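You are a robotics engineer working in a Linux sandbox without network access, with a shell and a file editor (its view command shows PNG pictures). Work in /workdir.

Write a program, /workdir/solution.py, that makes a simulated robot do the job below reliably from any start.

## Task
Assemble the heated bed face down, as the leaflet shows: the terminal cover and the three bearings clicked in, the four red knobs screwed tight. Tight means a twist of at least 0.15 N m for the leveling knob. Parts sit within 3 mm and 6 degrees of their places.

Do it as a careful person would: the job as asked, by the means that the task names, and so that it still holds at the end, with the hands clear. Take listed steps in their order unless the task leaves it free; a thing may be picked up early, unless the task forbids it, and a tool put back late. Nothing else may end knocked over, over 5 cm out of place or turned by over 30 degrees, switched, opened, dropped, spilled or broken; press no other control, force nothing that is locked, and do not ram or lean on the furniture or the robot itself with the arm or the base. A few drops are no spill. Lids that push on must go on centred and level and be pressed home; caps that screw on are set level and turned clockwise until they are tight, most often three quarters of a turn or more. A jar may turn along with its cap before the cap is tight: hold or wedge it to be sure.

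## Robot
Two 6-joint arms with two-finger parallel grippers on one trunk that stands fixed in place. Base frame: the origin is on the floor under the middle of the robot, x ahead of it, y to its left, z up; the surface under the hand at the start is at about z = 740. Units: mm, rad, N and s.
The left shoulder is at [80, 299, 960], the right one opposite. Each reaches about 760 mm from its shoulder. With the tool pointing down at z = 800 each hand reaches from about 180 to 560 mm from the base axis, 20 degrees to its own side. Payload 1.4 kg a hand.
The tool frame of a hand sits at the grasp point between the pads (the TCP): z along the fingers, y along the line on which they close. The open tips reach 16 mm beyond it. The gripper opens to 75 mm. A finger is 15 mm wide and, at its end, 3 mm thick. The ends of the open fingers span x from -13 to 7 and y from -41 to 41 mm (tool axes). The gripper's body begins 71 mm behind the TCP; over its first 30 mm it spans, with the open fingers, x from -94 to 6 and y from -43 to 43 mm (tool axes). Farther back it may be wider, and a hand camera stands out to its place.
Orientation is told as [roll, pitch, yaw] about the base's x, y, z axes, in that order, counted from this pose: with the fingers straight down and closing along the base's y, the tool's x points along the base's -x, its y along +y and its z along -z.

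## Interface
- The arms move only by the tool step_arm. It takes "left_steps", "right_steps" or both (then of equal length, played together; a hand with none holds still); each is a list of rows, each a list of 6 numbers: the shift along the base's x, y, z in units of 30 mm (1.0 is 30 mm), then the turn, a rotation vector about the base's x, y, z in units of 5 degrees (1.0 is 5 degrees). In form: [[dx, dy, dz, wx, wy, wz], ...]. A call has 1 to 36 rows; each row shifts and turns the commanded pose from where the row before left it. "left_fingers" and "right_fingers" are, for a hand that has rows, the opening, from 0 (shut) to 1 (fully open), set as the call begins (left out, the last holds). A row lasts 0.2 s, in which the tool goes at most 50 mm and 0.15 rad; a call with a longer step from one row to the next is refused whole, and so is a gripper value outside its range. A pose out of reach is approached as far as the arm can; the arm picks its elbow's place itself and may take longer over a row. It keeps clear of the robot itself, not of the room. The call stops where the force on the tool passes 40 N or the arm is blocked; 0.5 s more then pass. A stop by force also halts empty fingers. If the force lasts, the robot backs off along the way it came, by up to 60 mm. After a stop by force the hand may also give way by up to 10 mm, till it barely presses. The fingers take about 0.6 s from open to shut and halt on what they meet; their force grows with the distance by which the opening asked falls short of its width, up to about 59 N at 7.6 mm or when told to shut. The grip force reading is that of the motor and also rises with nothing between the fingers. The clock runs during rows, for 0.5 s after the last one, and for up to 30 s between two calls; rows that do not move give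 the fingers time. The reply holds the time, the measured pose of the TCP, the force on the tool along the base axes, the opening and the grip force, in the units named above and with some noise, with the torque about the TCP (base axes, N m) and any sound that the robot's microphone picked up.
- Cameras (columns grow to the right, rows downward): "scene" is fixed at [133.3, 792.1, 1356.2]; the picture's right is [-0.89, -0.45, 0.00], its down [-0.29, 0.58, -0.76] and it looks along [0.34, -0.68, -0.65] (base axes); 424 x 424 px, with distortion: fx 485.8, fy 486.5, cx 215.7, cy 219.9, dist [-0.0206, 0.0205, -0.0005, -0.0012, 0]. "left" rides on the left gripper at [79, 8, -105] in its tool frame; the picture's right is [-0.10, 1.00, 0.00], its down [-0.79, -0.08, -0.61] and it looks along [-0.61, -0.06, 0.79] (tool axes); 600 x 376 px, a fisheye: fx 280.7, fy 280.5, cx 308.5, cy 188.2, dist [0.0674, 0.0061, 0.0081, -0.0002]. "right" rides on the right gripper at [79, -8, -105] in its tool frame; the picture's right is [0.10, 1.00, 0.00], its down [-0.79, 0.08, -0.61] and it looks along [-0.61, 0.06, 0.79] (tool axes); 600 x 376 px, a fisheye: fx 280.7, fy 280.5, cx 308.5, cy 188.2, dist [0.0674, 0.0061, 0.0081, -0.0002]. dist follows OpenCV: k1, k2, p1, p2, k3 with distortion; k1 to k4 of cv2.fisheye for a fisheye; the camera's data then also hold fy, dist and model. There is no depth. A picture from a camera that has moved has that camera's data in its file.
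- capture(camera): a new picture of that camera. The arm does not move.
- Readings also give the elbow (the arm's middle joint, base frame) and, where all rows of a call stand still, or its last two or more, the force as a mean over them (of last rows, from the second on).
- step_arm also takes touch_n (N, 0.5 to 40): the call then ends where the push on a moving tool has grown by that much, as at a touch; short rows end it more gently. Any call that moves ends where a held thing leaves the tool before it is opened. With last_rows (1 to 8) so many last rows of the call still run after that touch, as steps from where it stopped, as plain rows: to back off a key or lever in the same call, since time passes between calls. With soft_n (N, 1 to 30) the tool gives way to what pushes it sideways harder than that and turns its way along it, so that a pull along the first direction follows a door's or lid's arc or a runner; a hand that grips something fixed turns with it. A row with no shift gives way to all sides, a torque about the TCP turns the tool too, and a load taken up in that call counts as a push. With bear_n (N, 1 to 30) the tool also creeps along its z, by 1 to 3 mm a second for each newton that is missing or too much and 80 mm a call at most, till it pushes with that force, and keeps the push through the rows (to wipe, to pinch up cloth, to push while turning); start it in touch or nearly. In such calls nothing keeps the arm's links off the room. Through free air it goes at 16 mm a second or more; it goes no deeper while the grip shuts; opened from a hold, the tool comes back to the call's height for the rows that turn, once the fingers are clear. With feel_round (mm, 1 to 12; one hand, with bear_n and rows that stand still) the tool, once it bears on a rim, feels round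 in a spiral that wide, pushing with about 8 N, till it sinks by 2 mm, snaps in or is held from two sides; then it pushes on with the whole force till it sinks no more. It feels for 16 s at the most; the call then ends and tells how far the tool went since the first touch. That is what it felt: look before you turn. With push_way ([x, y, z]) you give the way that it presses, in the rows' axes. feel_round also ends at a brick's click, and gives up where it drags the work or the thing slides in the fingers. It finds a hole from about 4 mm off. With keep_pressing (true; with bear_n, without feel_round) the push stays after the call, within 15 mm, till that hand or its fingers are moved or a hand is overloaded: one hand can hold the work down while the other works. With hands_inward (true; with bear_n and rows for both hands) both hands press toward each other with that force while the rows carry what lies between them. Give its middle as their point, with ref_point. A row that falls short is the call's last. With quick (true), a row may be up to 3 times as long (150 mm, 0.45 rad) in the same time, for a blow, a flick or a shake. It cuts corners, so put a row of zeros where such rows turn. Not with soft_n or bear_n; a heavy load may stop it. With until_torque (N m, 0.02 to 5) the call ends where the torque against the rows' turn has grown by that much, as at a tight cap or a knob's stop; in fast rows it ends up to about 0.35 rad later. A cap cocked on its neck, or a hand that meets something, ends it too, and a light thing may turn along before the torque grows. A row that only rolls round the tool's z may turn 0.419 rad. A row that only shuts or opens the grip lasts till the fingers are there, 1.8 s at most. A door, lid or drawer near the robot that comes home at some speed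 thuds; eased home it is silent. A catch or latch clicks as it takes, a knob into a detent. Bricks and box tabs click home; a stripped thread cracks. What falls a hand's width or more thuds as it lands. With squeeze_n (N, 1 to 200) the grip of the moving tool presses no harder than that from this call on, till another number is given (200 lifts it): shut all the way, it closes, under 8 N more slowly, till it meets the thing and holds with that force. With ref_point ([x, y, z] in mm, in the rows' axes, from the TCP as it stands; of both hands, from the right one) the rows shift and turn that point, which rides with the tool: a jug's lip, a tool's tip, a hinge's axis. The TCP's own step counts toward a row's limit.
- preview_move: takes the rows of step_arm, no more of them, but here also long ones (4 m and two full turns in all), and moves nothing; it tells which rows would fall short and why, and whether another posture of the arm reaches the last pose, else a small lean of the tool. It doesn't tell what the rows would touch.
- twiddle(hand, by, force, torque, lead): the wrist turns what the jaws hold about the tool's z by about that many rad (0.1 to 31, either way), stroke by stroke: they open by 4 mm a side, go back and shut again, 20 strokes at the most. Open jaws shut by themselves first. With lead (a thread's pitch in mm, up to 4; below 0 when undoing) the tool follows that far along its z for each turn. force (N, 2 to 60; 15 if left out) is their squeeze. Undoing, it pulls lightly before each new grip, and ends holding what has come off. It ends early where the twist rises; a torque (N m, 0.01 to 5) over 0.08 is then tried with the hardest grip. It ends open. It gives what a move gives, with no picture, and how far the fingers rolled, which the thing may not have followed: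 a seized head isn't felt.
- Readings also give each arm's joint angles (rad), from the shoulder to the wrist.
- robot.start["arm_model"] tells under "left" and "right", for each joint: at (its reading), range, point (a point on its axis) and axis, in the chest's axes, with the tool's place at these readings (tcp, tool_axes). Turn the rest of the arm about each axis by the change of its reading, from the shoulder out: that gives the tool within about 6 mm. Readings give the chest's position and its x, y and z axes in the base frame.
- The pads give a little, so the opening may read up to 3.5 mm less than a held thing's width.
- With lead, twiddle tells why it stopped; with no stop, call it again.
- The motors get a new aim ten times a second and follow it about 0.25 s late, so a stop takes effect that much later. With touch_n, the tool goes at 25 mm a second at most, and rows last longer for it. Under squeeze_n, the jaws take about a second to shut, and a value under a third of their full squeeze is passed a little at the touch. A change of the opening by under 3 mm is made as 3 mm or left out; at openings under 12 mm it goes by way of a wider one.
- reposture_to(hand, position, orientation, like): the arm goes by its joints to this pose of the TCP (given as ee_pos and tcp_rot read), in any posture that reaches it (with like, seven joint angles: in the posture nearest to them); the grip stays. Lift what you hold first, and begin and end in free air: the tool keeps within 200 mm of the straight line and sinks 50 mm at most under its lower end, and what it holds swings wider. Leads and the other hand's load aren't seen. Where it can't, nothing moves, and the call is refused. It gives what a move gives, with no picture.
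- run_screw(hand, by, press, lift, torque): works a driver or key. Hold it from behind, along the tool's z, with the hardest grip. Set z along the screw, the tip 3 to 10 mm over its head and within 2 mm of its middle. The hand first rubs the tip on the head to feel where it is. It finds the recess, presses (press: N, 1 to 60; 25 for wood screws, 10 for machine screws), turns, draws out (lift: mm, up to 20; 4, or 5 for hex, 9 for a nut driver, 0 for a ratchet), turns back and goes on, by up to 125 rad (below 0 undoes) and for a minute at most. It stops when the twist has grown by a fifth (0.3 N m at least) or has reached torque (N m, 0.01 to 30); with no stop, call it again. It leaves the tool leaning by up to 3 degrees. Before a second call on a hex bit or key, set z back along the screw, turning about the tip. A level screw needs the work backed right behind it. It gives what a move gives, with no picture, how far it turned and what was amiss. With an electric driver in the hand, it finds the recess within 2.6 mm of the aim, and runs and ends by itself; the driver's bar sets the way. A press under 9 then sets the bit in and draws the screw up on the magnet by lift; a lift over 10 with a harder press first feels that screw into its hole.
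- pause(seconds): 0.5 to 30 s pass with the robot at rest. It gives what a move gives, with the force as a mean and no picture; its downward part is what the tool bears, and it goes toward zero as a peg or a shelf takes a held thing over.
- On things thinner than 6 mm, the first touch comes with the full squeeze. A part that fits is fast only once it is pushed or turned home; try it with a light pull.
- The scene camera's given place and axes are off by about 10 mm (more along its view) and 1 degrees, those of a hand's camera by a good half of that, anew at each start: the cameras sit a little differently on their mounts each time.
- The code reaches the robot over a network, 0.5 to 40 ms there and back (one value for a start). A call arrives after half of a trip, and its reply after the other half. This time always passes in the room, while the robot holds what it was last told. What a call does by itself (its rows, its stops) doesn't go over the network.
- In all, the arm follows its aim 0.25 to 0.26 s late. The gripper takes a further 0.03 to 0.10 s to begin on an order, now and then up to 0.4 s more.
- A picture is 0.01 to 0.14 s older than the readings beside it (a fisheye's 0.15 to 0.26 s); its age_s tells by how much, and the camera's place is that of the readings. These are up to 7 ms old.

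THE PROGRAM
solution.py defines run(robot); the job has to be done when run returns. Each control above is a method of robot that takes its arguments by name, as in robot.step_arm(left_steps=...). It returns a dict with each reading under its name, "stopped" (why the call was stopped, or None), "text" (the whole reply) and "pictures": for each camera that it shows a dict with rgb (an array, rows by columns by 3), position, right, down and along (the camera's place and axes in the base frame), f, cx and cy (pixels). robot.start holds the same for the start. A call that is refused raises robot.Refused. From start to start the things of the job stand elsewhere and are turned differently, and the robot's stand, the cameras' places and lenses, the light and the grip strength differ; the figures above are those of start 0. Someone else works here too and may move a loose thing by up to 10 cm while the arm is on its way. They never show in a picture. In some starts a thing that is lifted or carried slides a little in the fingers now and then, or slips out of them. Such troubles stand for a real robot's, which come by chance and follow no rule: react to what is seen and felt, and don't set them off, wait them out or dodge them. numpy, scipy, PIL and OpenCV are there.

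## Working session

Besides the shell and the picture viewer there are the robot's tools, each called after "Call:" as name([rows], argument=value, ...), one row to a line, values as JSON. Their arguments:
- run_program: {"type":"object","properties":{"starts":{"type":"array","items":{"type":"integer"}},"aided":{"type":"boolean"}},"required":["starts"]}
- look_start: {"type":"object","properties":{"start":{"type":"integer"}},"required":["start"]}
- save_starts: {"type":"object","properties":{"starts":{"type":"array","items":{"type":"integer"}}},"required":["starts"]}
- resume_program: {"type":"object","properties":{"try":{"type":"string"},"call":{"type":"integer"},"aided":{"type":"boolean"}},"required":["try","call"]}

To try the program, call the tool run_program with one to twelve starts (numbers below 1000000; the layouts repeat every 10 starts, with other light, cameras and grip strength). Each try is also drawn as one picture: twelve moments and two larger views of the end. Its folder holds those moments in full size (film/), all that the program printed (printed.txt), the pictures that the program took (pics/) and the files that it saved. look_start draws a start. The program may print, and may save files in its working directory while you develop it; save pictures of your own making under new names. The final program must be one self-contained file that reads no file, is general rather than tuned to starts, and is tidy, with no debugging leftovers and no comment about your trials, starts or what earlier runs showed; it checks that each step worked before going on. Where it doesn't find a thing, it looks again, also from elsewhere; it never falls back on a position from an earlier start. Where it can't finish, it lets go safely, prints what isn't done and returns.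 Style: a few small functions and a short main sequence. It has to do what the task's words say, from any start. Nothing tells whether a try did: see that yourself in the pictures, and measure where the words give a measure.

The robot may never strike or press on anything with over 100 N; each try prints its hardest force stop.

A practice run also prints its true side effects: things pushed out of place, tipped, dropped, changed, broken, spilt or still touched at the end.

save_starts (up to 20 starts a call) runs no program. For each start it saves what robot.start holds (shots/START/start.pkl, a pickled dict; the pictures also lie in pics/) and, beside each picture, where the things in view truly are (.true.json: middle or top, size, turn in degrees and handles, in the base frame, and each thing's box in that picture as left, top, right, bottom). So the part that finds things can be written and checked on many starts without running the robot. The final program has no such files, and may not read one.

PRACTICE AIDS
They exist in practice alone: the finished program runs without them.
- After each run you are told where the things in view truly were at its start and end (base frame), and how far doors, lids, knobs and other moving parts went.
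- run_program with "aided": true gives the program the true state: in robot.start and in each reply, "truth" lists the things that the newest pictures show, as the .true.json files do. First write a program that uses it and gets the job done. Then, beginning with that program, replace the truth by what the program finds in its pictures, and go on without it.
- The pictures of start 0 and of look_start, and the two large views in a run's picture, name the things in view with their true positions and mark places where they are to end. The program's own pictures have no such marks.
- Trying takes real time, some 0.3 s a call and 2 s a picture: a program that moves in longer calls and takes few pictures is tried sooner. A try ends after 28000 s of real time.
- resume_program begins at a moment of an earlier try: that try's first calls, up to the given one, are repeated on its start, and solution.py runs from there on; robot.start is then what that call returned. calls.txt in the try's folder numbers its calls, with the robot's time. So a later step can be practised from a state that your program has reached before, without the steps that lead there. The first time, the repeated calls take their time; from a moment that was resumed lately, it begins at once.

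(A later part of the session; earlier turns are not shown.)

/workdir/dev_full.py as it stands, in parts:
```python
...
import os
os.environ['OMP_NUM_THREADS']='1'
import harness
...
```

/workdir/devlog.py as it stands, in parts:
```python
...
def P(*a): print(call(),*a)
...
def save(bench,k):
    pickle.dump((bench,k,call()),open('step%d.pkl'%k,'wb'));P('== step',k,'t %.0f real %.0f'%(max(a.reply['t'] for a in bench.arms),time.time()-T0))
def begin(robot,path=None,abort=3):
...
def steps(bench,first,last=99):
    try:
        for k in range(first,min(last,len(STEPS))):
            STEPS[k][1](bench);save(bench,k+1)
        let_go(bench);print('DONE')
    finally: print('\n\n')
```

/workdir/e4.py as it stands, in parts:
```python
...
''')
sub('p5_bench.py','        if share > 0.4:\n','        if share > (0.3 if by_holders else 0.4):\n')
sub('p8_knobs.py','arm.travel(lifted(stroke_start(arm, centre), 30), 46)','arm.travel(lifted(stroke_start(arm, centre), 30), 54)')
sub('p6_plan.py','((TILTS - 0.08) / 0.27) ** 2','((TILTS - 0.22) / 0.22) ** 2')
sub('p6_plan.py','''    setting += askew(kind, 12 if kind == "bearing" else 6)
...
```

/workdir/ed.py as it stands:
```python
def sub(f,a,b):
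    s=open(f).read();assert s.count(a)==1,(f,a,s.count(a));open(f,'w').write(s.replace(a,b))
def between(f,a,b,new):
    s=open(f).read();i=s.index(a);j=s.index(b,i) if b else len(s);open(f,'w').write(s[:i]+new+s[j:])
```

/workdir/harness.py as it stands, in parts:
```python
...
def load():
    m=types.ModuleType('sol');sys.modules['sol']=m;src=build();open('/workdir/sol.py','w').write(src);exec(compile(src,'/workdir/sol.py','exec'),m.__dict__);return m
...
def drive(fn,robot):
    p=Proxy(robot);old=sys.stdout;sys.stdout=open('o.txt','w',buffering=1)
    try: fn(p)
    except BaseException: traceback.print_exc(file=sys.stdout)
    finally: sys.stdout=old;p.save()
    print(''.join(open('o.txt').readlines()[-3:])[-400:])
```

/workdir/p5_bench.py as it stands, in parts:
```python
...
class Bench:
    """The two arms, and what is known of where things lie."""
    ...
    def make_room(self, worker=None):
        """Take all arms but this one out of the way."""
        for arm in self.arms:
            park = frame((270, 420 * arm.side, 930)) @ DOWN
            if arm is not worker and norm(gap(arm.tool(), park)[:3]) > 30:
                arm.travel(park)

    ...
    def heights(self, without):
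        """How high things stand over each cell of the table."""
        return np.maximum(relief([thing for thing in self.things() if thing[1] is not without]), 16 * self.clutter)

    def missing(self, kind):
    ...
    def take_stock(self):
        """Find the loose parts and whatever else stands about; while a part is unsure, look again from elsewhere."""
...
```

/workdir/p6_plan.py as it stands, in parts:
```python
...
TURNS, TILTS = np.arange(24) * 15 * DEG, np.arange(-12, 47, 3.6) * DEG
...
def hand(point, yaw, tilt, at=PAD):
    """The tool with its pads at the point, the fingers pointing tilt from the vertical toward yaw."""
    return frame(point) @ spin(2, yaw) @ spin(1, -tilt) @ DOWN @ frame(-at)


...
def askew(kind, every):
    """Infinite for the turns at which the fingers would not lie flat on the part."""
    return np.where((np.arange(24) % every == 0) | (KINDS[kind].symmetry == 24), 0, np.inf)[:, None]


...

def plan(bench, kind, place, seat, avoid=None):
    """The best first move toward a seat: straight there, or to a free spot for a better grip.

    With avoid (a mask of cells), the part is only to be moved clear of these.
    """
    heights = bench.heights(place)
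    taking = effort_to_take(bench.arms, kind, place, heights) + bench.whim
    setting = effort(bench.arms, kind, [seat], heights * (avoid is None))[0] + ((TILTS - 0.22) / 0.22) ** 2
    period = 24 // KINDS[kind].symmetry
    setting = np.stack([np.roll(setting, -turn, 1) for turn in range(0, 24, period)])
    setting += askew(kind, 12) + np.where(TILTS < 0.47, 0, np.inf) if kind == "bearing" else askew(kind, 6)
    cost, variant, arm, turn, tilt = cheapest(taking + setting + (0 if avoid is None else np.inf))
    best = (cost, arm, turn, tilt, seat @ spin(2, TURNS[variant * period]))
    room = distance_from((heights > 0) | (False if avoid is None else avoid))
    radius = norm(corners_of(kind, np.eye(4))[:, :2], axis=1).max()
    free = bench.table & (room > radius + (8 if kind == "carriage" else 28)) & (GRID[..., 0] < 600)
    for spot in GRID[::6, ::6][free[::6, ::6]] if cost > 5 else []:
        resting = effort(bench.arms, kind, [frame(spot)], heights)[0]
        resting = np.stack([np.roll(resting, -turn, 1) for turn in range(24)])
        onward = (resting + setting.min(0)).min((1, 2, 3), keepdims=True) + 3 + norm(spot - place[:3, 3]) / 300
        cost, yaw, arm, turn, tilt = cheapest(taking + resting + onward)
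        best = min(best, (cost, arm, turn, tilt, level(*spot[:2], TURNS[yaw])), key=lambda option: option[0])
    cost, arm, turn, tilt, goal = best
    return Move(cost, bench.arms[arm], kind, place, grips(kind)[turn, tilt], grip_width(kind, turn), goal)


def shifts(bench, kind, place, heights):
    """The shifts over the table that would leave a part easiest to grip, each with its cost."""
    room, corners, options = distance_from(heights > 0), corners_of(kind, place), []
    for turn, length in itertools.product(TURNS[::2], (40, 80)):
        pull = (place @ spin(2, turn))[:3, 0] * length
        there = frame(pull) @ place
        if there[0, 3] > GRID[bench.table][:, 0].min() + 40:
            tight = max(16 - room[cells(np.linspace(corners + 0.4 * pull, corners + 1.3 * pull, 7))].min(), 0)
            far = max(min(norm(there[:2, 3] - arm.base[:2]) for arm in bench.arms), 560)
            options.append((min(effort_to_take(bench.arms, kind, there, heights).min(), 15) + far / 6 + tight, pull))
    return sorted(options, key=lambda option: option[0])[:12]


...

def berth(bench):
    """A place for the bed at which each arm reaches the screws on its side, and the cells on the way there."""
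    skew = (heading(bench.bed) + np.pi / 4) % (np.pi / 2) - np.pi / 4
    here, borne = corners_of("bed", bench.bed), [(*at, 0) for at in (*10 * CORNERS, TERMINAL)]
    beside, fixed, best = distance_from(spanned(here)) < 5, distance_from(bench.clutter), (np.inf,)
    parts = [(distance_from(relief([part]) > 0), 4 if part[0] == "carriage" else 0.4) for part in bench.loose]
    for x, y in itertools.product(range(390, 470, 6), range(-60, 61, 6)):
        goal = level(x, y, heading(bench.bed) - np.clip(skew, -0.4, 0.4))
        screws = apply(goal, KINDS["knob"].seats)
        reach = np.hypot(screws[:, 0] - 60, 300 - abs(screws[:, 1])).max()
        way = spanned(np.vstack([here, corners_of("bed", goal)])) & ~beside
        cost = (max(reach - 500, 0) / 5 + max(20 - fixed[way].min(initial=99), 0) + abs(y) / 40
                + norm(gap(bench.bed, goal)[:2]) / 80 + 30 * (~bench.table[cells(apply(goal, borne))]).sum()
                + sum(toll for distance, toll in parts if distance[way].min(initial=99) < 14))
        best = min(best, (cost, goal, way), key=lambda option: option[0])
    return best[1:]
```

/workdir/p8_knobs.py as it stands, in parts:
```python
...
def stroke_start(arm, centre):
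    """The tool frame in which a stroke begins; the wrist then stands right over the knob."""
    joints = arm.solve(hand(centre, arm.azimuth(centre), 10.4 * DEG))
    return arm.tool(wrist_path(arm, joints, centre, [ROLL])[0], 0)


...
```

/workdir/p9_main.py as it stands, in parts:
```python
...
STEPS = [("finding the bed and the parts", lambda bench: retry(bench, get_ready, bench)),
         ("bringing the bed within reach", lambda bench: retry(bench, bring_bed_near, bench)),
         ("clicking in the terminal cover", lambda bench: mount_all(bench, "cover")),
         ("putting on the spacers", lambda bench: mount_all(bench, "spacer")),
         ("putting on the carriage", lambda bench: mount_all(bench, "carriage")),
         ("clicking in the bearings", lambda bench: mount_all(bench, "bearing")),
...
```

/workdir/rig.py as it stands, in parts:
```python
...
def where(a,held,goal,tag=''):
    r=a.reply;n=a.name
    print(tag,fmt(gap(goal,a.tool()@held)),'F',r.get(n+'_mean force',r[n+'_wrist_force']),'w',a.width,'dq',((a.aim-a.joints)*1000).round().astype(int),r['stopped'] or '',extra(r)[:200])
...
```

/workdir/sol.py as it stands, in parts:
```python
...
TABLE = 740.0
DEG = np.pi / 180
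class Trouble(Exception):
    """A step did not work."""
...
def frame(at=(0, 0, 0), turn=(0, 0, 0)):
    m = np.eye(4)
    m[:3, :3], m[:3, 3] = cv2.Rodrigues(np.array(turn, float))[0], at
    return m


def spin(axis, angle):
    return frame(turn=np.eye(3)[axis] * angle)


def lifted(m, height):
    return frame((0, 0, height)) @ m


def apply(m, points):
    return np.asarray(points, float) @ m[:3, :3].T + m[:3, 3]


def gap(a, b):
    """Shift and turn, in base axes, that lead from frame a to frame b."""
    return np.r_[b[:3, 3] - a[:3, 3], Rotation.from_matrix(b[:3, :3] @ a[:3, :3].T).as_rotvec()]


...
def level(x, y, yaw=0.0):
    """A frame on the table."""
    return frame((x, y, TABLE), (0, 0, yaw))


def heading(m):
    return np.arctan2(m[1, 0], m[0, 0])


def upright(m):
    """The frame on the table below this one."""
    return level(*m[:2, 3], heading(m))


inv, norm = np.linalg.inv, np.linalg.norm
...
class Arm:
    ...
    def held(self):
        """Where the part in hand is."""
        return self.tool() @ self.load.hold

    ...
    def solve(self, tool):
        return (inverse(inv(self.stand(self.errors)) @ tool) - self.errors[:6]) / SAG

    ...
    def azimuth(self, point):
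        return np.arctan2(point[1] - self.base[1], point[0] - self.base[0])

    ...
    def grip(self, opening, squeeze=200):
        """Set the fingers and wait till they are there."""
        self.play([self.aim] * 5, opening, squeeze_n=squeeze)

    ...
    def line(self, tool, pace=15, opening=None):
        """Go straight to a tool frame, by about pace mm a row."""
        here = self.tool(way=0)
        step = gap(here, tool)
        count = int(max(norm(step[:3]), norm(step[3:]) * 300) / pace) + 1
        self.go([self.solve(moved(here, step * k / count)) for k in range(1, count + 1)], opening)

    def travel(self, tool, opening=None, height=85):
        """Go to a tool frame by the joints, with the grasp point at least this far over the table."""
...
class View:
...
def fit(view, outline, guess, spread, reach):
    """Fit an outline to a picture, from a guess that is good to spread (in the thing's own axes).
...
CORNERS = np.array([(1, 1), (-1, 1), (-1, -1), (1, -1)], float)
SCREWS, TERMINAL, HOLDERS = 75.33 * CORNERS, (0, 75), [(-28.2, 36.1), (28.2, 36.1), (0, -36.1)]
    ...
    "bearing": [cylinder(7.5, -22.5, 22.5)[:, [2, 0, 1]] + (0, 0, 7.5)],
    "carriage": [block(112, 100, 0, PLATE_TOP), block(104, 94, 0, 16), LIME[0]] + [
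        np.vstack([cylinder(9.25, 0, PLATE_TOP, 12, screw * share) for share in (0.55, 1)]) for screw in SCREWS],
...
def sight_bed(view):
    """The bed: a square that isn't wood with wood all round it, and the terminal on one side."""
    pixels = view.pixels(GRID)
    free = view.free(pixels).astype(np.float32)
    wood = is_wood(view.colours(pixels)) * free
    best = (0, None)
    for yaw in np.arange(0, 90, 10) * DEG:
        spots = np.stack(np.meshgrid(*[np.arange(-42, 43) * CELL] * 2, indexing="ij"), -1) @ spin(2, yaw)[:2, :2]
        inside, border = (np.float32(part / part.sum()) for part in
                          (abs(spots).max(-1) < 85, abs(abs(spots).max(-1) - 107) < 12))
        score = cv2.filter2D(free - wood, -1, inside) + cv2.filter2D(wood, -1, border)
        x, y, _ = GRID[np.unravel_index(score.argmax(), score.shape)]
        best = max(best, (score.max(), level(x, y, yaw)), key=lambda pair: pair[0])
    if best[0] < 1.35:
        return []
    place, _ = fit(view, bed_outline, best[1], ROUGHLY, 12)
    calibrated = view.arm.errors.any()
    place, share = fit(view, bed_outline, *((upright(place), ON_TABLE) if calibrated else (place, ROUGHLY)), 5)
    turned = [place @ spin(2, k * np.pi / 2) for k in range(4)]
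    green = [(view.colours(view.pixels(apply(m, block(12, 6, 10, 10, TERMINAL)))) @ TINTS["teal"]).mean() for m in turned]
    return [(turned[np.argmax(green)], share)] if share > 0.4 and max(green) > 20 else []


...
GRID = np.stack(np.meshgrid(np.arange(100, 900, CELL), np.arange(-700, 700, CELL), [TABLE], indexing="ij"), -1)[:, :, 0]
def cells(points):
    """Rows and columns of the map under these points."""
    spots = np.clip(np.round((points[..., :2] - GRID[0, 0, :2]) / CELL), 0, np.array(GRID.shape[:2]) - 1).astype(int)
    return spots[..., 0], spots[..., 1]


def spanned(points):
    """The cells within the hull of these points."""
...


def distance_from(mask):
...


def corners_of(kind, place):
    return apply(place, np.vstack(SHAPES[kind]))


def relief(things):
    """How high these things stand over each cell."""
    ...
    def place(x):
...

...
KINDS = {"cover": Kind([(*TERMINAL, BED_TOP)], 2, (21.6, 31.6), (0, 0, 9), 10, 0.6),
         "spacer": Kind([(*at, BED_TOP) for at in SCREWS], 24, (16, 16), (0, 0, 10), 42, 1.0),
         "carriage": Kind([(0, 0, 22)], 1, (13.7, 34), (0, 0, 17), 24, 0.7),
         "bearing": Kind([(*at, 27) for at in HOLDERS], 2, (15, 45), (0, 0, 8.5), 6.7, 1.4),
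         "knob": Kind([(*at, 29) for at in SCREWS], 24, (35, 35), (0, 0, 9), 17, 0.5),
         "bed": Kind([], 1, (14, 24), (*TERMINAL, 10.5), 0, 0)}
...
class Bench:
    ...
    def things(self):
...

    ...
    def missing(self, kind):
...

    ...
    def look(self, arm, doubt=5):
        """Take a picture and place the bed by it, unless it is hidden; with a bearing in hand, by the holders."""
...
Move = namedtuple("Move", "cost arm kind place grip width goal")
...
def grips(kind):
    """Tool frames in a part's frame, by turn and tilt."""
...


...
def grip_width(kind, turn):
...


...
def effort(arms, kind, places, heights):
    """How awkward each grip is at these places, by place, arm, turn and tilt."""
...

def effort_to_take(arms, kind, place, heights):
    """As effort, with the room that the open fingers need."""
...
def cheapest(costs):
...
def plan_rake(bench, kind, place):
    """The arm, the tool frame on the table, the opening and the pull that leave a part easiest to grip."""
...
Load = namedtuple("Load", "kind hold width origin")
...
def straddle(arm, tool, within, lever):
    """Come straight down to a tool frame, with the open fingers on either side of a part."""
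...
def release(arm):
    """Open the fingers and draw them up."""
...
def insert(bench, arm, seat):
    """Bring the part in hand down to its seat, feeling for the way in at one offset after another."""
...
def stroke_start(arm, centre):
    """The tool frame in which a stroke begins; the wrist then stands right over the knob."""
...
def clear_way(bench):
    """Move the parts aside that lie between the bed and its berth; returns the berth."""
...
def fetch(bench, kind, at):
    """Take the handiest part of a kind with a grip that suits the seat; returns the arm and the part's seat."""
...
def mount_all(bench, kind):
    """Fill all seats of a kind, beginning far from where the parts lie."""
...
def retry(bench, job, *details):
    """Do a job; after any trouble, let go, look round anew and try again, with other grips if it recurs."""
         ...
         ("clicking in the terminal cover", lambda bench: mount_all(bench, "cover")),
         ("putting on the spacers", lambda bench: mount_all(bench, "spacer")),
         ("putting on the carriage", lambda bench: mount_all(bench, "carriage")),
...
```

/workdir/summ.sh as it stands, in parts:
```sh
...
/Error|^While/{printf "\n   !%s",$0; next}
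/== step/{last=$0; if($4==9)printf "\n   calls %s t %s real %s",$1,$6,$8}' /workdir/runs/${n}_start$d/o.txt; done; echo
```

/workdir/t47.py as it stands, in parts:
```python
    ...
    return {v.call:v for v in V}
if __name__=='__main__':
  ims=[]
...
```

```bash
cd /workdir && awk '$1>=778&&$1<=790' runs/057_start63/o.txt | cut -c1-140 | tail -5; cat > syn.py <<'E'
"""planning-level test on synthetic layouts: python syn.py first last"""
import os;os.environ['OMP_NUM_THREADS']='1'
import harness,sys,pickle,glob,time
S=harness.load()
from sol import *
cv2.setNumThreads(1)
S.dev=lambda *a:None
STATES=sorted(glob.glob('/workdir/runs/057_*/step1.pkl'))
def layout(seed):
    g=np.random.default_rng(seed);b=pickle.load(open(STATES[seed%len(STATES)],'rb'))[0];b.whim=0;b.mounted=[];b.loose=[]
    x0=g.uniform(250,365);yaw=lambda:(g.integers(4)*90+g.uniform(-21,21))*DEG
    b.bed=level(min(x0+g.uniform(170,245),595),g.uniform(-80,100),yaw())
    while True:
        c=(g.choice([505,555,605]),g.choice([160,210,260,310]));rest=(abs(GRID[...,0]-c[0])<56)&(abs(GRID[...,1]-c[1])<28)
        if distance_from(relief([('bed',b.bed)])>0)[rest].min()>20 and c[0]>x0+160: break
    b.clutter=rest|((GRID[...,0]>x0+430)&(abs(GRID[...,1])<170))
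    for kind in ['carriage']+['knob']*4+['cover']+['bearing']*3+['spacer']*4:
        room=distance_from((relief(b.things())>0)|b.clutter)
        for k in range(9999):
            if kind=='carriage': p=level(g.uniform(x0+150,x0+290),g.uniform(-380,-140),yaw())
            elif kind=='knob': p=level(g.uniform(x0+42,x0+330),g.uniform(-545,45),g.uniform(0,6.3))
            else: p=level(g.uniform(x0+45,725),g.uniform(-100,510),g.uniform(0,6.3))
            if room[spanned(corners_of(kind,p))].min()>(12 if kind=='carriage' else 20) and np.hypot(p[0,3]-60,300-abs(p[1,3]))<(705 if kind!='carriage' else 600): break
        b.loose.append((kind,p))
    b.table=spanned(np.vstack([corners_of(*t) for t in b.things()]));b.x0=x0
    b.take_stock=lambda:None;b.make_room=lambda a=None:None
    return b
LOG=[]
def pick(b,m):
    b.loose=[p for p in b.loose if p[1] is not m.place];m.arm.load=Load(m.kind,inv(m.grip),m.width,m.place);LOG.append(m.kind[:2]);return m.goal
def put_down(b,arm,goal):
    b.loose.append((arm.load.kind,goal));arm.load=None;LOG[-1]+='>'
def rake(b,kind,place):
    arm,t,op,pull=plan_rake(b,kind,place);LOG.append('%s:%s'%('N' if op else 'P',kind[:2]))
    new=frame(pull*(0.85 if op else 0.6))@place
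    if kind in('bed','terminal'): b.bed=frame(pull*0.85)@b.bed
    else: b.loose=[p for p in b.loose if p[1] is not place]+[(kind,new)]
S.pick,S.put_down,S.rake=pick,put_down,rake
def slide_bed(b,move): b.bed=move.goal;LOG.append('BED%.0f'%move.cost)
S.slide_bed=slide_bed
def mount(b,kind,at):
    arm,seat=S.fetch(b,kind,at);arm.load=None;b.mounted.append((kind,seat))
S.mount=mount
def knobs(b):
    for arm in b.arms:
        for at in sorted(KINDS["knob"].seats,key=lambda at:-arm.side*apply(b.bed,at)[1])[:2]:
            c=apply(b.bed,(*at[:2],37.5));t=stroke_start(arm,c);j=arm.solve(lifted(t,30))
            if j[2]<0.5 or abs(j[3])>1.5 or not t[0]@(40,0,-166,1)>205: LOG.append('TIGHT?%s%s'%(c[:2].round(),j[2:4].round(2)))
def one(seed):
    b=layout(seed);LOG.clear();start=(b.bed[:2,3].round(),round(heading(b.bed)/DEG))
    try:
        S.bring_bed_near(b)
        for k in ('cover','spacer','carriage','bearing','knob'): S.mount_all(b,k)
        knobs(b);r='ok'
    except Trouble as t: r='FAIL '+str(t)
    return b,r,start
if __name__=='__main__':
    for seed in (range(int(sys.argv[1]),int(sys.argv[2])) if len(sys.argv)==3 else map(int,sys.argv[2:])):
        t0=time.time();b,r,st=one(seed);print(seed,r,'|',*st,'->',b.bed[:2,3].round(),' '.join(LOG),'%.0fs'%(time.time()-t0),flush=True)
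E
python - <<'E'
from ed import *
between('p9_main.py','def bring_bed_near(','def fetch(','''def slide_bed(bench, move):
    """Take the bed by its terminal and slide it to the goal."""
    arm = move.arm
    tool, lag = lifted(pick(bench, move), 1.5) @ inv(arm.load.hold), np.zeros(3)
    try:
        arm.line(lifted(arm.tool(), 1.5))
        for _ in range(3):
            if norm(gap(arm.tool(), tool)[:2]) > 4:
                arm.line(frame(lag) @ tool, 6)
                lag[:2] = np.clip(lag[:2] + 0.8 * gap(arm.tool(), tool)[:2], -20, 20)
    finally:
        bench.bed = upright(arm.held())
        release(arm)
    bench.look(arm, 8)
    if norm(gap(bench.bed, move.goal)[:2]) > 15:
        raise Trouble("the bed did not come along")


def bring_bed_near(bench):
    """Move the bed to where the arms reach all four screws."""
    goal = clear_way(bench)
    if norm(gap(bench.bed, goal) * (1, 1, 0, 0, 0, 100)) < 10:
        return
    heights = bench.heights(bench.bed)
    cost, arm, turn, tilt = cheapest(effort_to_take(bench.arms, "bed", bench.bed, heights)
                                     + effort(bench.arms, "bed", [goal], heights)[0])
    if not np.isfinite(cost):
        raise Trouble("the bed is out of reach")
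    slide_bed(bench, Move(cost, bench.arms[arm], "bed", upright(bench.bed), grips("bed")[turn, tilt],
                          grip_width("bed", turn), goal))


''')
E
(python syn.py 0 30 > v/s0.txt 2>&1 &) ; sleep 2; timeout 560 python syn.py 30 60 > v/s1.txt 2>&1; cat v/s0.txt v/s1.txt | grep -c " ok "; cat v/s0.txt v/s1.txt | grep "FAIL\|TIGHT\|Error" | cut -c1-170; tail -2 v/s1.txt
```

```text
781   press 10 [-0.   1.4 -1.2] F[2, -1, 10] T0.02 w4.9/0 dq[0, 62, 38, 75, 60, 2]  
782   press 14 [-1.2  2.1 -2.7] F[4, -2, 14] T0.02 w4.9/0 dq[0, 85, 53, 103, 86, 4]  
783   press 18 [-2.5  2.4 -4. ] F[0, 0, 17] T-0.01 w4.9/0 dq[1, 108, 68, 131, 112, 5]  
784   press 22 [-4.9  3.5 -6.5] F[-1, 0, 19] T0.0 w4.9/0 dq[2, 132, 77, 162, 138, 6]  
787   press 26 [ 1.1 -0.5  2. ] F[0, 2, 2] T-0.02 w5.3/1 dq[-1, 1, 0, 0, -1, 0]  
59
4 ok | [567.  96.] -85 -> [462.  18.] sp> BED3 co sp sp sp sp> sp ca be be> be N:be be> be kn kn kn kn TIGHT?[537. -57.][0.25 1.6 ] 4s
10 FAIL no good grip on the carriage was found | [546.  69.] -179 -> [432.  24.] BED3 co sp sp sp sp P:ca P:ca P:ca P:ca P:ca P:ca P:ca P:ca P:ca P:ca 7s
14 ok | [543.  46.] 96 -> [462.  12.] sp> BED1 co> co sp sp sp N:sp sp> sp ca be be be> be kn kn kn kn TIGHT?[537. -63.][0.25 1.52] 5s
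21 ok | [555.  48.] 95 -> [468. -12.] be> be> BED1 co> co sp sp> sp sp> sp N:sp sp ca be be be kn kn> kn kn kn TIGHT?[543.  63.][0.26 1.52] TIGHT?[543. -87.][0.25 1.55] 5
26 ok | [494. -68.] 103 -> [462.   0.] sp> BED0 co sp sp sp> sp N:sp sp ca be be be> be kn kn> kn kn kn TIGHT?[537.  75.][0.33 1.48] TIGHT?[537. -75.][0.25 1.55] 5s
38 ok | [495.  50.] 108 -> [450.   0.] be> BED0 co sp sp sp N:sp sp ca be be> be N:be be> be kn kn> kn kn kn TIGHT?[525. -75.][0.4  1.49] 7s
51 ok | [551. -34.] 102 -> [468.   0.] kn> co> be> BED0 co sp sp sp N:sp sp ca> ca be be> be N:be be> be kn kn kn kn TIGHT?[543.  75.][0.25 1.53] TIGHT?[543. -75.][0.24 1
58 ok | [522. -36.] -165 -> [426.   0.] kn> sp> BED1 co sp sp sp sp ca be be> be be> be kn kn kn kn 4s
59 ok | [550. -59.] -103 -> [426.   0.] co> be> sp> BED4 co sp sp sp sp ca> ca be be be kn kn kn> kn kn> kn 4s
```

```bash
cd /workdir && cat > t61.py <<'E'
from syn import *
from PIL import Image
def show(b):
    h=b.heights(None);im=np.stack([np.clip(h*6+60*(h>0),0,255),np.clip(h*6+60*(h>0),0,255)*(~b.clutter),b.table*80],-1).astype(np.uint8)
    return cv2.resize(im[::-1,::-1][30:170,40:320],None,fx=1.6,fy=1.6,interpolation=cv2.INTER_NEAREST)
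if __name__=='__main__':
    b=layout(10);S.bring_bed_near(b);S.mount_all(b,'cover');S.mount_all(b,'spacer')
    p=[p for k,p in b.loose if k=='carriage'][0];print(p[:2,3],heading(p)/DEG,heading(b.bed)/DEG)
    h=b.heights(p);t=effort_to_take(b.arms,'carriage',p,h);s=effort(b.arms,'carriage',[b.bed@frame((0,0,22))],h)[0]
    print(t.min(2)[:,::6],s.min(2)[:,::6])
    room=distance_from(h>0);print('room',room[b.table&(GRID[...,0]<600)].max(),room[cells(p[:3,3])],norm(corners_of('carriage',np.eye(4))[:,:2],axis=1).max())
    Image.fromarray(show(b)).save('v/a.png')
E
python t61.py
```

```text
[ 569.511 -150.338] -76.33601793183846 -180.0
[[  inf   inf   inf   inf]
 [  inf 0.608   inf   inf]] [[  inf 0.256 0.184   inf]
 [  inf   inf 0.649 0.977]]
room 126.36279 73.51319 115.49233798326628
```

View /workdir/v/a.png

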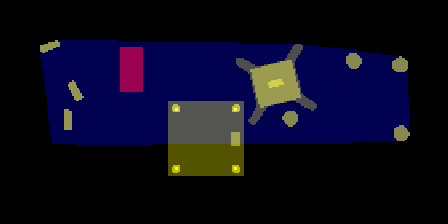

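```bash
cd /workdir && cat > e5.py <<'E'
from ed import *
between('p6_plan.py','def plan(bench','def shifts(','''def free_spots(bench, kind, taken):
    """Spots on the table with room for a part, each with a cost for each turn: infinite where it doesn't fit."""
    room, margin = distance_from(taken), 8 if kind == "carriage" else 28
    footprint = GRID[relief([(kind, level(500, 0))]) > 0][::2] - (500, 0, TABLE)
    footprints = np.array([apply(spin(2, turn), footprint) for turn in TURNS])
    for spot in GRID[::6, ::6][(bench.table & (room > margin) & (GRID[..., 0] < 600))[::6, ::6]]:
        fits = room[cells(spot + footprints)].min(1) > margin
        if fits.any():
            yield spot, np.where(fits, 0, np.inf)[:, None, None, None]


def plan(bench, kind, place, seat, avoid=None):
    """The best first move toward a seat: straight there, or to a free spot for a better grip.

    With avoid (a mask of cells), the part is only to be moved clear of these.
    """
    heights, direct = bench.heights(place), avoid is None
    taking = effort_to_take(bench.arms, kind, place, heights) + bench.whim
    setting = effort(bench.arms, kind, [seat], heights * direct)[0] + ((TILTS - 0.22) / 0.22) ** 2
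    period = 24 // KINDS[kind].symmetry
    setting = np.stack([np.roll(setting, -turn, 1) for turn in range(0, 24, period)])
    setting += askew(kind, 12) + np.where(TILTS < 0.47, 0, np.inf) if kind == "bearing" else askew(kind, 6)
    cost, variant, arm, turn, tilt = cheapest(taking + setting + (0 if direct else np.inf))
    best = (cost, arm, turn, tilt, seat @ spin(2, TURNS[variant * period]))
    for spot, misfit in free_spots(bench, kind, (heights > 0) | (not direct and avoid)) if cost > 5 else []:
        resting = effort(bench.arms, kind, [frame(spot)], heights)[0]
        resting = np.stack([np.roll(resting, -turn, 1) for turn in range(24)]) + misfit
        onward = (resting + setting.min(0)).min((1, 2, 3), keepdims=True) + 3 + norm(spot - place[:3, 3]) / 300
        cost, yaw, arm, turn, tilt = cheapest(taking + resting + onward)
        best = min(best, (cost, arm, turn, tilt, level(*spot[:2], TURNS[yaw])), key=lambda option: option[0])
    cost, arm, turn, tilt, goal = best
    return Move(cost, bench.arms[arm], kind, place, grips(kind)[turn, tilt], grip_width(kind, turn), goal)


''')
sub('p6_plan.py','''    """A place for the bed at which each arm reaches the screws on its side, and the cells on the way there."""
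''','''    """A place for the bed at which each arm reaches the screws on its side, and the cells on the way there.

    The table has to bear the bed's middle, and also the terminal while the cover is still to be pressed on.
    """
''')
sub('p6_plan.py','''    here, borne = corners_of("bed", bench.bed), [(*at, 0) for at in (*10 * CORNERS, TERMINAL)]
''','''    here = corners_of("bed", bench.bed)
    borne = [(*at, 0) for at in [*10 * CORNERS] + [TERMINAL] * bench.missing("cover")]
''')
sub('p9_main.py','''                          grip_width("bed", turn), goal))''','''                          grip_width("bed" if bench.missing("cover") else "cover", turn), goal))''')
sub('p9_main.py','''         ("putting on the spacers"''','''         ("bringing the bed's far screws within reach", lambda bench: retry(bench, bring_bed_near, bench)),
         ("putting on the spacers"''')
sub('p9_main.py','''    goal = clear_way(bench)
    if norm(gap(bench.bed, goal) * (1, 1, 0, 0, 0, 100)) < 10:
        return
''','''    if screw_reach(bench.bed) < 512 and bench.table[cells(apply(bench.bed, (*TERMINAL, 0)))]:
        return
    goal = clear_way(bench)
    if norm(gap(bench.bed, goal) * (1, 1, 0, 0, 0, 100)) < 10:
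        return
''')
sub('p6_plan.py','def berth(bench):','''def screw_reach(bed):
    """How far the farthest screw is from the nearer arm's first joint."""
    screws = apply(bed, KINDS["knob"].seats)
    return np.hypot(screws[:, 0] - 60, 300 - abs(screws[:, 1])).max()


def berth(bench):''')
sub('p6_plan.py','''        screws = apply(goal, KINDS["knob"].seats)
        reach = np.hypot(screws[:, 0] - 60, 300 - abs(screws[:, 1])).max()
''','')
sub('p6_plan.py','max(reach - 500, 0)','max(screw_reach(goal) - 500, 0)')
sub('p8_knobs.py','''    """The tool frame in which a stroke begins; the wrist then stands right over the knob."""
    joints = arm.solve(hand(centre, arm.azimuth(centre), 10.4 * DEG))
''','''    """The tool frame in which a stroke begins; the wrist then stands right over the knob, if it reaches that far."""
    for tilt in np.arange(10.4, 22) * DEG:
        joints = arm.solve(hand(centre, arm.azimuth(centre), tilt))
        if joints[2] > 0.72:
            break
''')
E
python e5.py; cat > t62.py <<'E'
import harness;S=harness.load()
from sol import *
import pickle,glob
for f in sorted(glob.glob('runs/057_*/step7.pkl')):
    b=pickle.load(open(f,'rb'))[0];b2=pickle.load(open(f.replace('step7','step3'),'rb'))[0];o=[]
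    for arm in b.arms:
        for at in sorted(KINDS["knob"].seats,key=lambda at:-arm.side*apply(b.bed,at)[1])[:2]:
            c=apply(b.bed,(*at[:2],37.5));o.append(arm.solve(hand(c,arm.azimuth(c),10.4*DEG))[2])
    print(f[14:16],'%.0f %.0f'%(screw_reach(b2.bed),screw_reach(b.bed)),np.round(o,2),bool(b2.table[cells(apply(b2.bed,(*TERMINAL,0)))]),gap(b2.bed,berth(b2)[0])[:2].round())
E
python t62.py
```

```text
60 487 485 [1.12 1.93 1.94 1.13] True [-2. -2.]
61 499 498 [1.01 1.87 1.87 0.99] True [-2. -2.]
62 501 500 [1.86 0.96 0.97 1.85] True [-0.  4.]
63 502 501 [1.85 0.94 1.   1.86] True [-3.  3.]
65 502 499 [1.02 1.87 1.89 1.  ] True [-4. -2.]
67 511 512 [1.82 0.83 1.13 1.91] True [-5.  5.]
68 502 502 [1.84 0.93 1.02 1.89] True [-2.  2.]
69 495 494 [1.86 1.02 1.16 1.97] True [-3.  4.]
73 501 502 [1.85 0.94 0.99 1.86] True [-3.  2.]
74 502 501 [1.87 0.97 0.87 1.81] True [-3.  3.]
76 501 502 [1.31 2.06 1.71 0.62] True [-1. -1.]
84 499 499 [1.88 0.99 0.9  1.82] True [-0.  2.]
```

```bash
cd /workdir && (python syn.py 0 70 > v/s0.txt 2>&1 &) ; for s in runs/05[457]_start*; do awk -v s=${s#runs/} '/MOVE/{k=$3;n=0} / load /{n++; if($6>2&&$4>0.7&&k!="bearing")printf "%s %s look%d %s %s\n",s,k,n,$3,$6}' $s/o.txt; done; python - <<'E'
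import pickle
L=pickle.load(open('/workdir/runs/055_start56/log.pkl','rb'))
for i in range(1634,1639):
    n,kw,r=L[i];print(i,n,len(kw.get('left_steps',[])),r.get('t'),r.get('left_ee_pos'),r.get('left_width'),r.get('heard'),[(t['centre'],t['tilt']) for t in r.get('truth') or [] if 'linear' in t['name']][:3] if n=='capture' else '')
for i in range(1638,1680):
    n,kw,r=L[i]
    if n=='capture': print([(t['centre'],t['tilt']) for t in r.get('truth') or [] if 'linear' in t['name']]);break
import numpy as np
print((np.cumsum(L[1637][1]['left_steps'],0)[:12,:3]*30).round().tolist())
E
timeout 550 python syn.py 70 140 > v/s1.txt 2>&1; cat v/s0.txt v/s1.txt | grep -c " ok "; cat v/s0.txt v/s1.txt | grep "FAIL\|TIGHT\|Error" | cut -c1-190
```

```text
054_start46 carriage look1 [1.1,-0.,-4.7,0.1,-1.3,0.1] 5.8
054_start48 knob look2 [-0.2,-0.2,-1.7,1.,-0.8,0.6] 3.0
055_start51 cover look1 [-0.4,0.1,-1.8,0.4,0.3,-0.5] 2.4
055_start51 spacer look1 [-0.8,0.6,-1.5,-0.1,0.,0.] 3.3
055_start51 knob look1 [-0.2,-0.3,-3.2,0.5,-0.5,0.6] 5.0
055_start56 cover look1 [-0.6,0.,-2.,-0.2,0.5,-0.1] 3.4
055_start64 carriage look1 [-0.2,-0.,-4.3,0.1,0.1,0.] 5.7
055_start66 knob look1 [-0.1,-0.2,-1.8,1.3,-0.5,1.1] 3.1
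057_start60 spacer look1 [-0.5,0.5,-1.7,-0.3,-0.3,0.1] 3.5
057_start62 cover look1 [-0.8,0.1,-1.4,0.1,1.5,-0.3] 3.2
057_start62 spacer look1 [0.1,-0.4,-2.1,-0.6,-0.3,0.2] 3.0
057_start62 carriage look1 [1.1,-0.1,-5.,-0.1,-3.,0.2] 5.9
1634 capture 0 None None None None [([628.0, 156.0, 747.0], 0), ([379.0, 214.0, 747.0], 0), ([514.0, 405.0, 748.0], 13)]
1635 step_arm 25 2018.4 [523.4, 292.5, 832.4] 7.7 None 
1636 reposture_to 0 2019.1 [523.4, 292.5, 832.4] 7.7 None 
1637 reposture_to 0 2019.8 [523.4, 292.9, 832.4] 7.7 None 
1638 step_arm 3 2020.9 [523.4, 292.9, 832.6] 7.7 None 
[([628.0, 156.0, 747.0], 0), ([379.0, 214.0, 747.0], 0), ([514.0, 324.0, 748.0], 77)]
138
82 FAIL the bed is out of reach | [595. -41.] -94 -> [595. -41.] kn> 1s
118 FAIL the bed is out of reach | [595. -30.] -89 -> [595. -30.] sp> 1sTraceback (most recent call last):
  File "<stdin>", line 9, in <module>
KeyError: 'left_steps'
```

```bash
cd /workdir && cat > e6.py <<'E'
from ed import *
between('p9_main.py','def bring_bed_near(','def fetch(','''def tug_bed(bench):
    """Draw the bed a little nearer by its nearest screw."""
    at = min(((*at, 28) for at in SCREWS), key=lambda at: apply(bench.bed, at)[0])
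    arm = bench.arms[int(apply(bench.bed, at)[1] < 0)]

    def tool():
        return hand(apply(bench.bed, at), arm.azimuth(apply(bench.bed, at)), 20 * DEG)

    bench.make_room(arm)
    arm.travel(lifted(tool(), 35), 30)
    bench.look(arm, 8)
    straddle(arm, tool(), 2.0, 20)
    arm.grip(0)
    arm.line(frame((-50, 0, 0)) @ tool(), 6)
    arm.grip(30)
    arm.line(lifted(arm.tool(), 35), 8)
    bench.take_stock()


def bring_bed_near(bench):
    """Move the bed to where the arms reach all four screws."""
    for _ in range(3):
        if screw_reach(bench.bed) < 512 and bench.table[cells(apply(bench.bed, (*TERMINAL, 0)))]:
            return
        goal = clear_way(bench)
        if norm(gap(bench.bed, goal) * (1, 1, 0, 0, 0, 100)) < 10:
            return
        heights = bench.heights(bench.bed)
        cost, arm, turn, tilt = cheapest(effort_to_take(bench.arms, "bed", bench.bed, heights)
                                         + effort(bench.arms, "bed", [goal], heights)[0])
        if np.isfinite(cost):
            width = grip_width("bed" if bench.missing("cover") else "cover", turn)
            return slide_bed(bench, Move(cost, bench.arms[arm], "bed", upright(bench.bed), grips("bed")[turn, tilt],
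                                         width, goal))
        tug_bed(bench)
    raise Trouble("the bed is out of reach")


''')
sub('syn.py','S.slide_bed=slide_bed','''S.slide_bed=slide_bed
def tug_bed(b): b.bed=frame((-30,10,0))@b.bed@spin(2,0.15);LOG.append('TUG')
S.tug_bed=tug_bed''')
sub('syn.py',"        for k in ('cover','spacer'","        S.mount_all(b,'cover');S.bring_bed_near(b)\n        for k in ('spacer'")
sub('summ.sh','if($4==9)','if($4==10)')
E
python e6.py; python syn.py x 82 118 4 21 51 | cut -c1-170
cat > solution.py <<'E'
import sys
sys.path.insert(0,'/workdir')
import os
os.environ['OMP_NUM_THREADS']='1'
import harness
S=harness.load()
from devlog import *
def main(robot):
    n=int(os.getcwd().split('start')[-1])
    bench,k=begin(robot,abort=8)
    if n in (71,81,72,79):      # pretend that the table ends farther out
        S.spanned0=S.spanned;old=Bench.take_stock
        def ts(self):
            old(self);self.table=self.table&(GRID[...,0]>=384)
        Bench.take_stock=ts
    if n in (81,72): STEPS[3]=('skip',lambda b:None)
    if n in (83,78):
        cw=S.clear_way;done=[]
        def clear(b):
            g=cw(b)
            if not done: done.append(1);S.tug_bed(b);P('TUGGED');g=cw(b)
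            return g
        S.clear_way=clear
    steps(bench,k)
def run(robot): harness.drive(main,robot)
E
rm -rf runs/0[0-4]*_start*/pics
```

```text
82 ok | [595. -41.] -94 -> [426.   0.] kn> TUG TUG BED4 co sp sp sp> sp sp> sp ca be be be> be kn kn kn kn> kn 6s
118 ok | [595. -30.] -89 -> [426.   0.] sp> TUG TUG BED4 N:co co> co sp sp sp sp> sp ca> ca be be be kn kn kn kn> kn 6s
4 ok | [567.  96.] -85 -> [462.  18.] sp> BED3 co sp sp sp sp> sp ca be be> be N:be be> be kn kn kn kn 4s
21 FAIL the bed is out of reach | [555.  48.] 95 -> [378.  18.] be> be> BED1 co> co TUG TUG TUG 1s
51 FAIL the bed is out of reach | [551. -34.] 102 -> [378.  30.] kn> co> be> BED0 co TUG TUG TUG 1s
```

```bash
cd /workdir && python - <<'E'
from ed import *
sub('p5_bench.py','''        """How high things stand over each cell of the table."""
        return np.maximum(relief([thing for thing in self.things() if thing[1] is not without]), 16 * self.clutter)
''','''        """How high things stand over each cell of the table, leaving out a loose part, or the bed and all on it."""
        things = self.loose if without is self.bed else [thing for thing in self.things() if thing[1] is not without]
        return np.maximum(relief(things), 16 * self.clutter)
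''')
E
python syn.py x 21 51 14 26 38 | cut -c1-170
```

```text
21 ok | [555.  48.] 95 -> [426.   0.] be> be> BED1 co> co BED0 sp sp> sp sp> sp N:sp sp ca be be be kn kn kn kn 5s
51 ok | [551. -34.] 102 -> [426.   0.] kn> co> be> BED0 co BED0 sp sp sp N:sp sp ca> ca be be> be N:be be> be kn kn kn kn> kn 8s
14 ok | [543.  46.] 96 -> [420.   6.] sp> BED1 co> co BED0 sp sp sp N:sp sp> sp ca be be be> be kn kn kn kn> kn 6s
26 ok | [494. -68.] 103 -> [426.   0.] sp> BED0 co BED0 sp sp sp> sp N:sp sp> sp ca be be be> be kn kn kn kn 4s
38 ok | [495.  50.] 108 -> [426.   0.] be> BED0 co BED0 sp sp sp N:sp sp ca be be> be N:be be> be kn kn kn kn 6s
```

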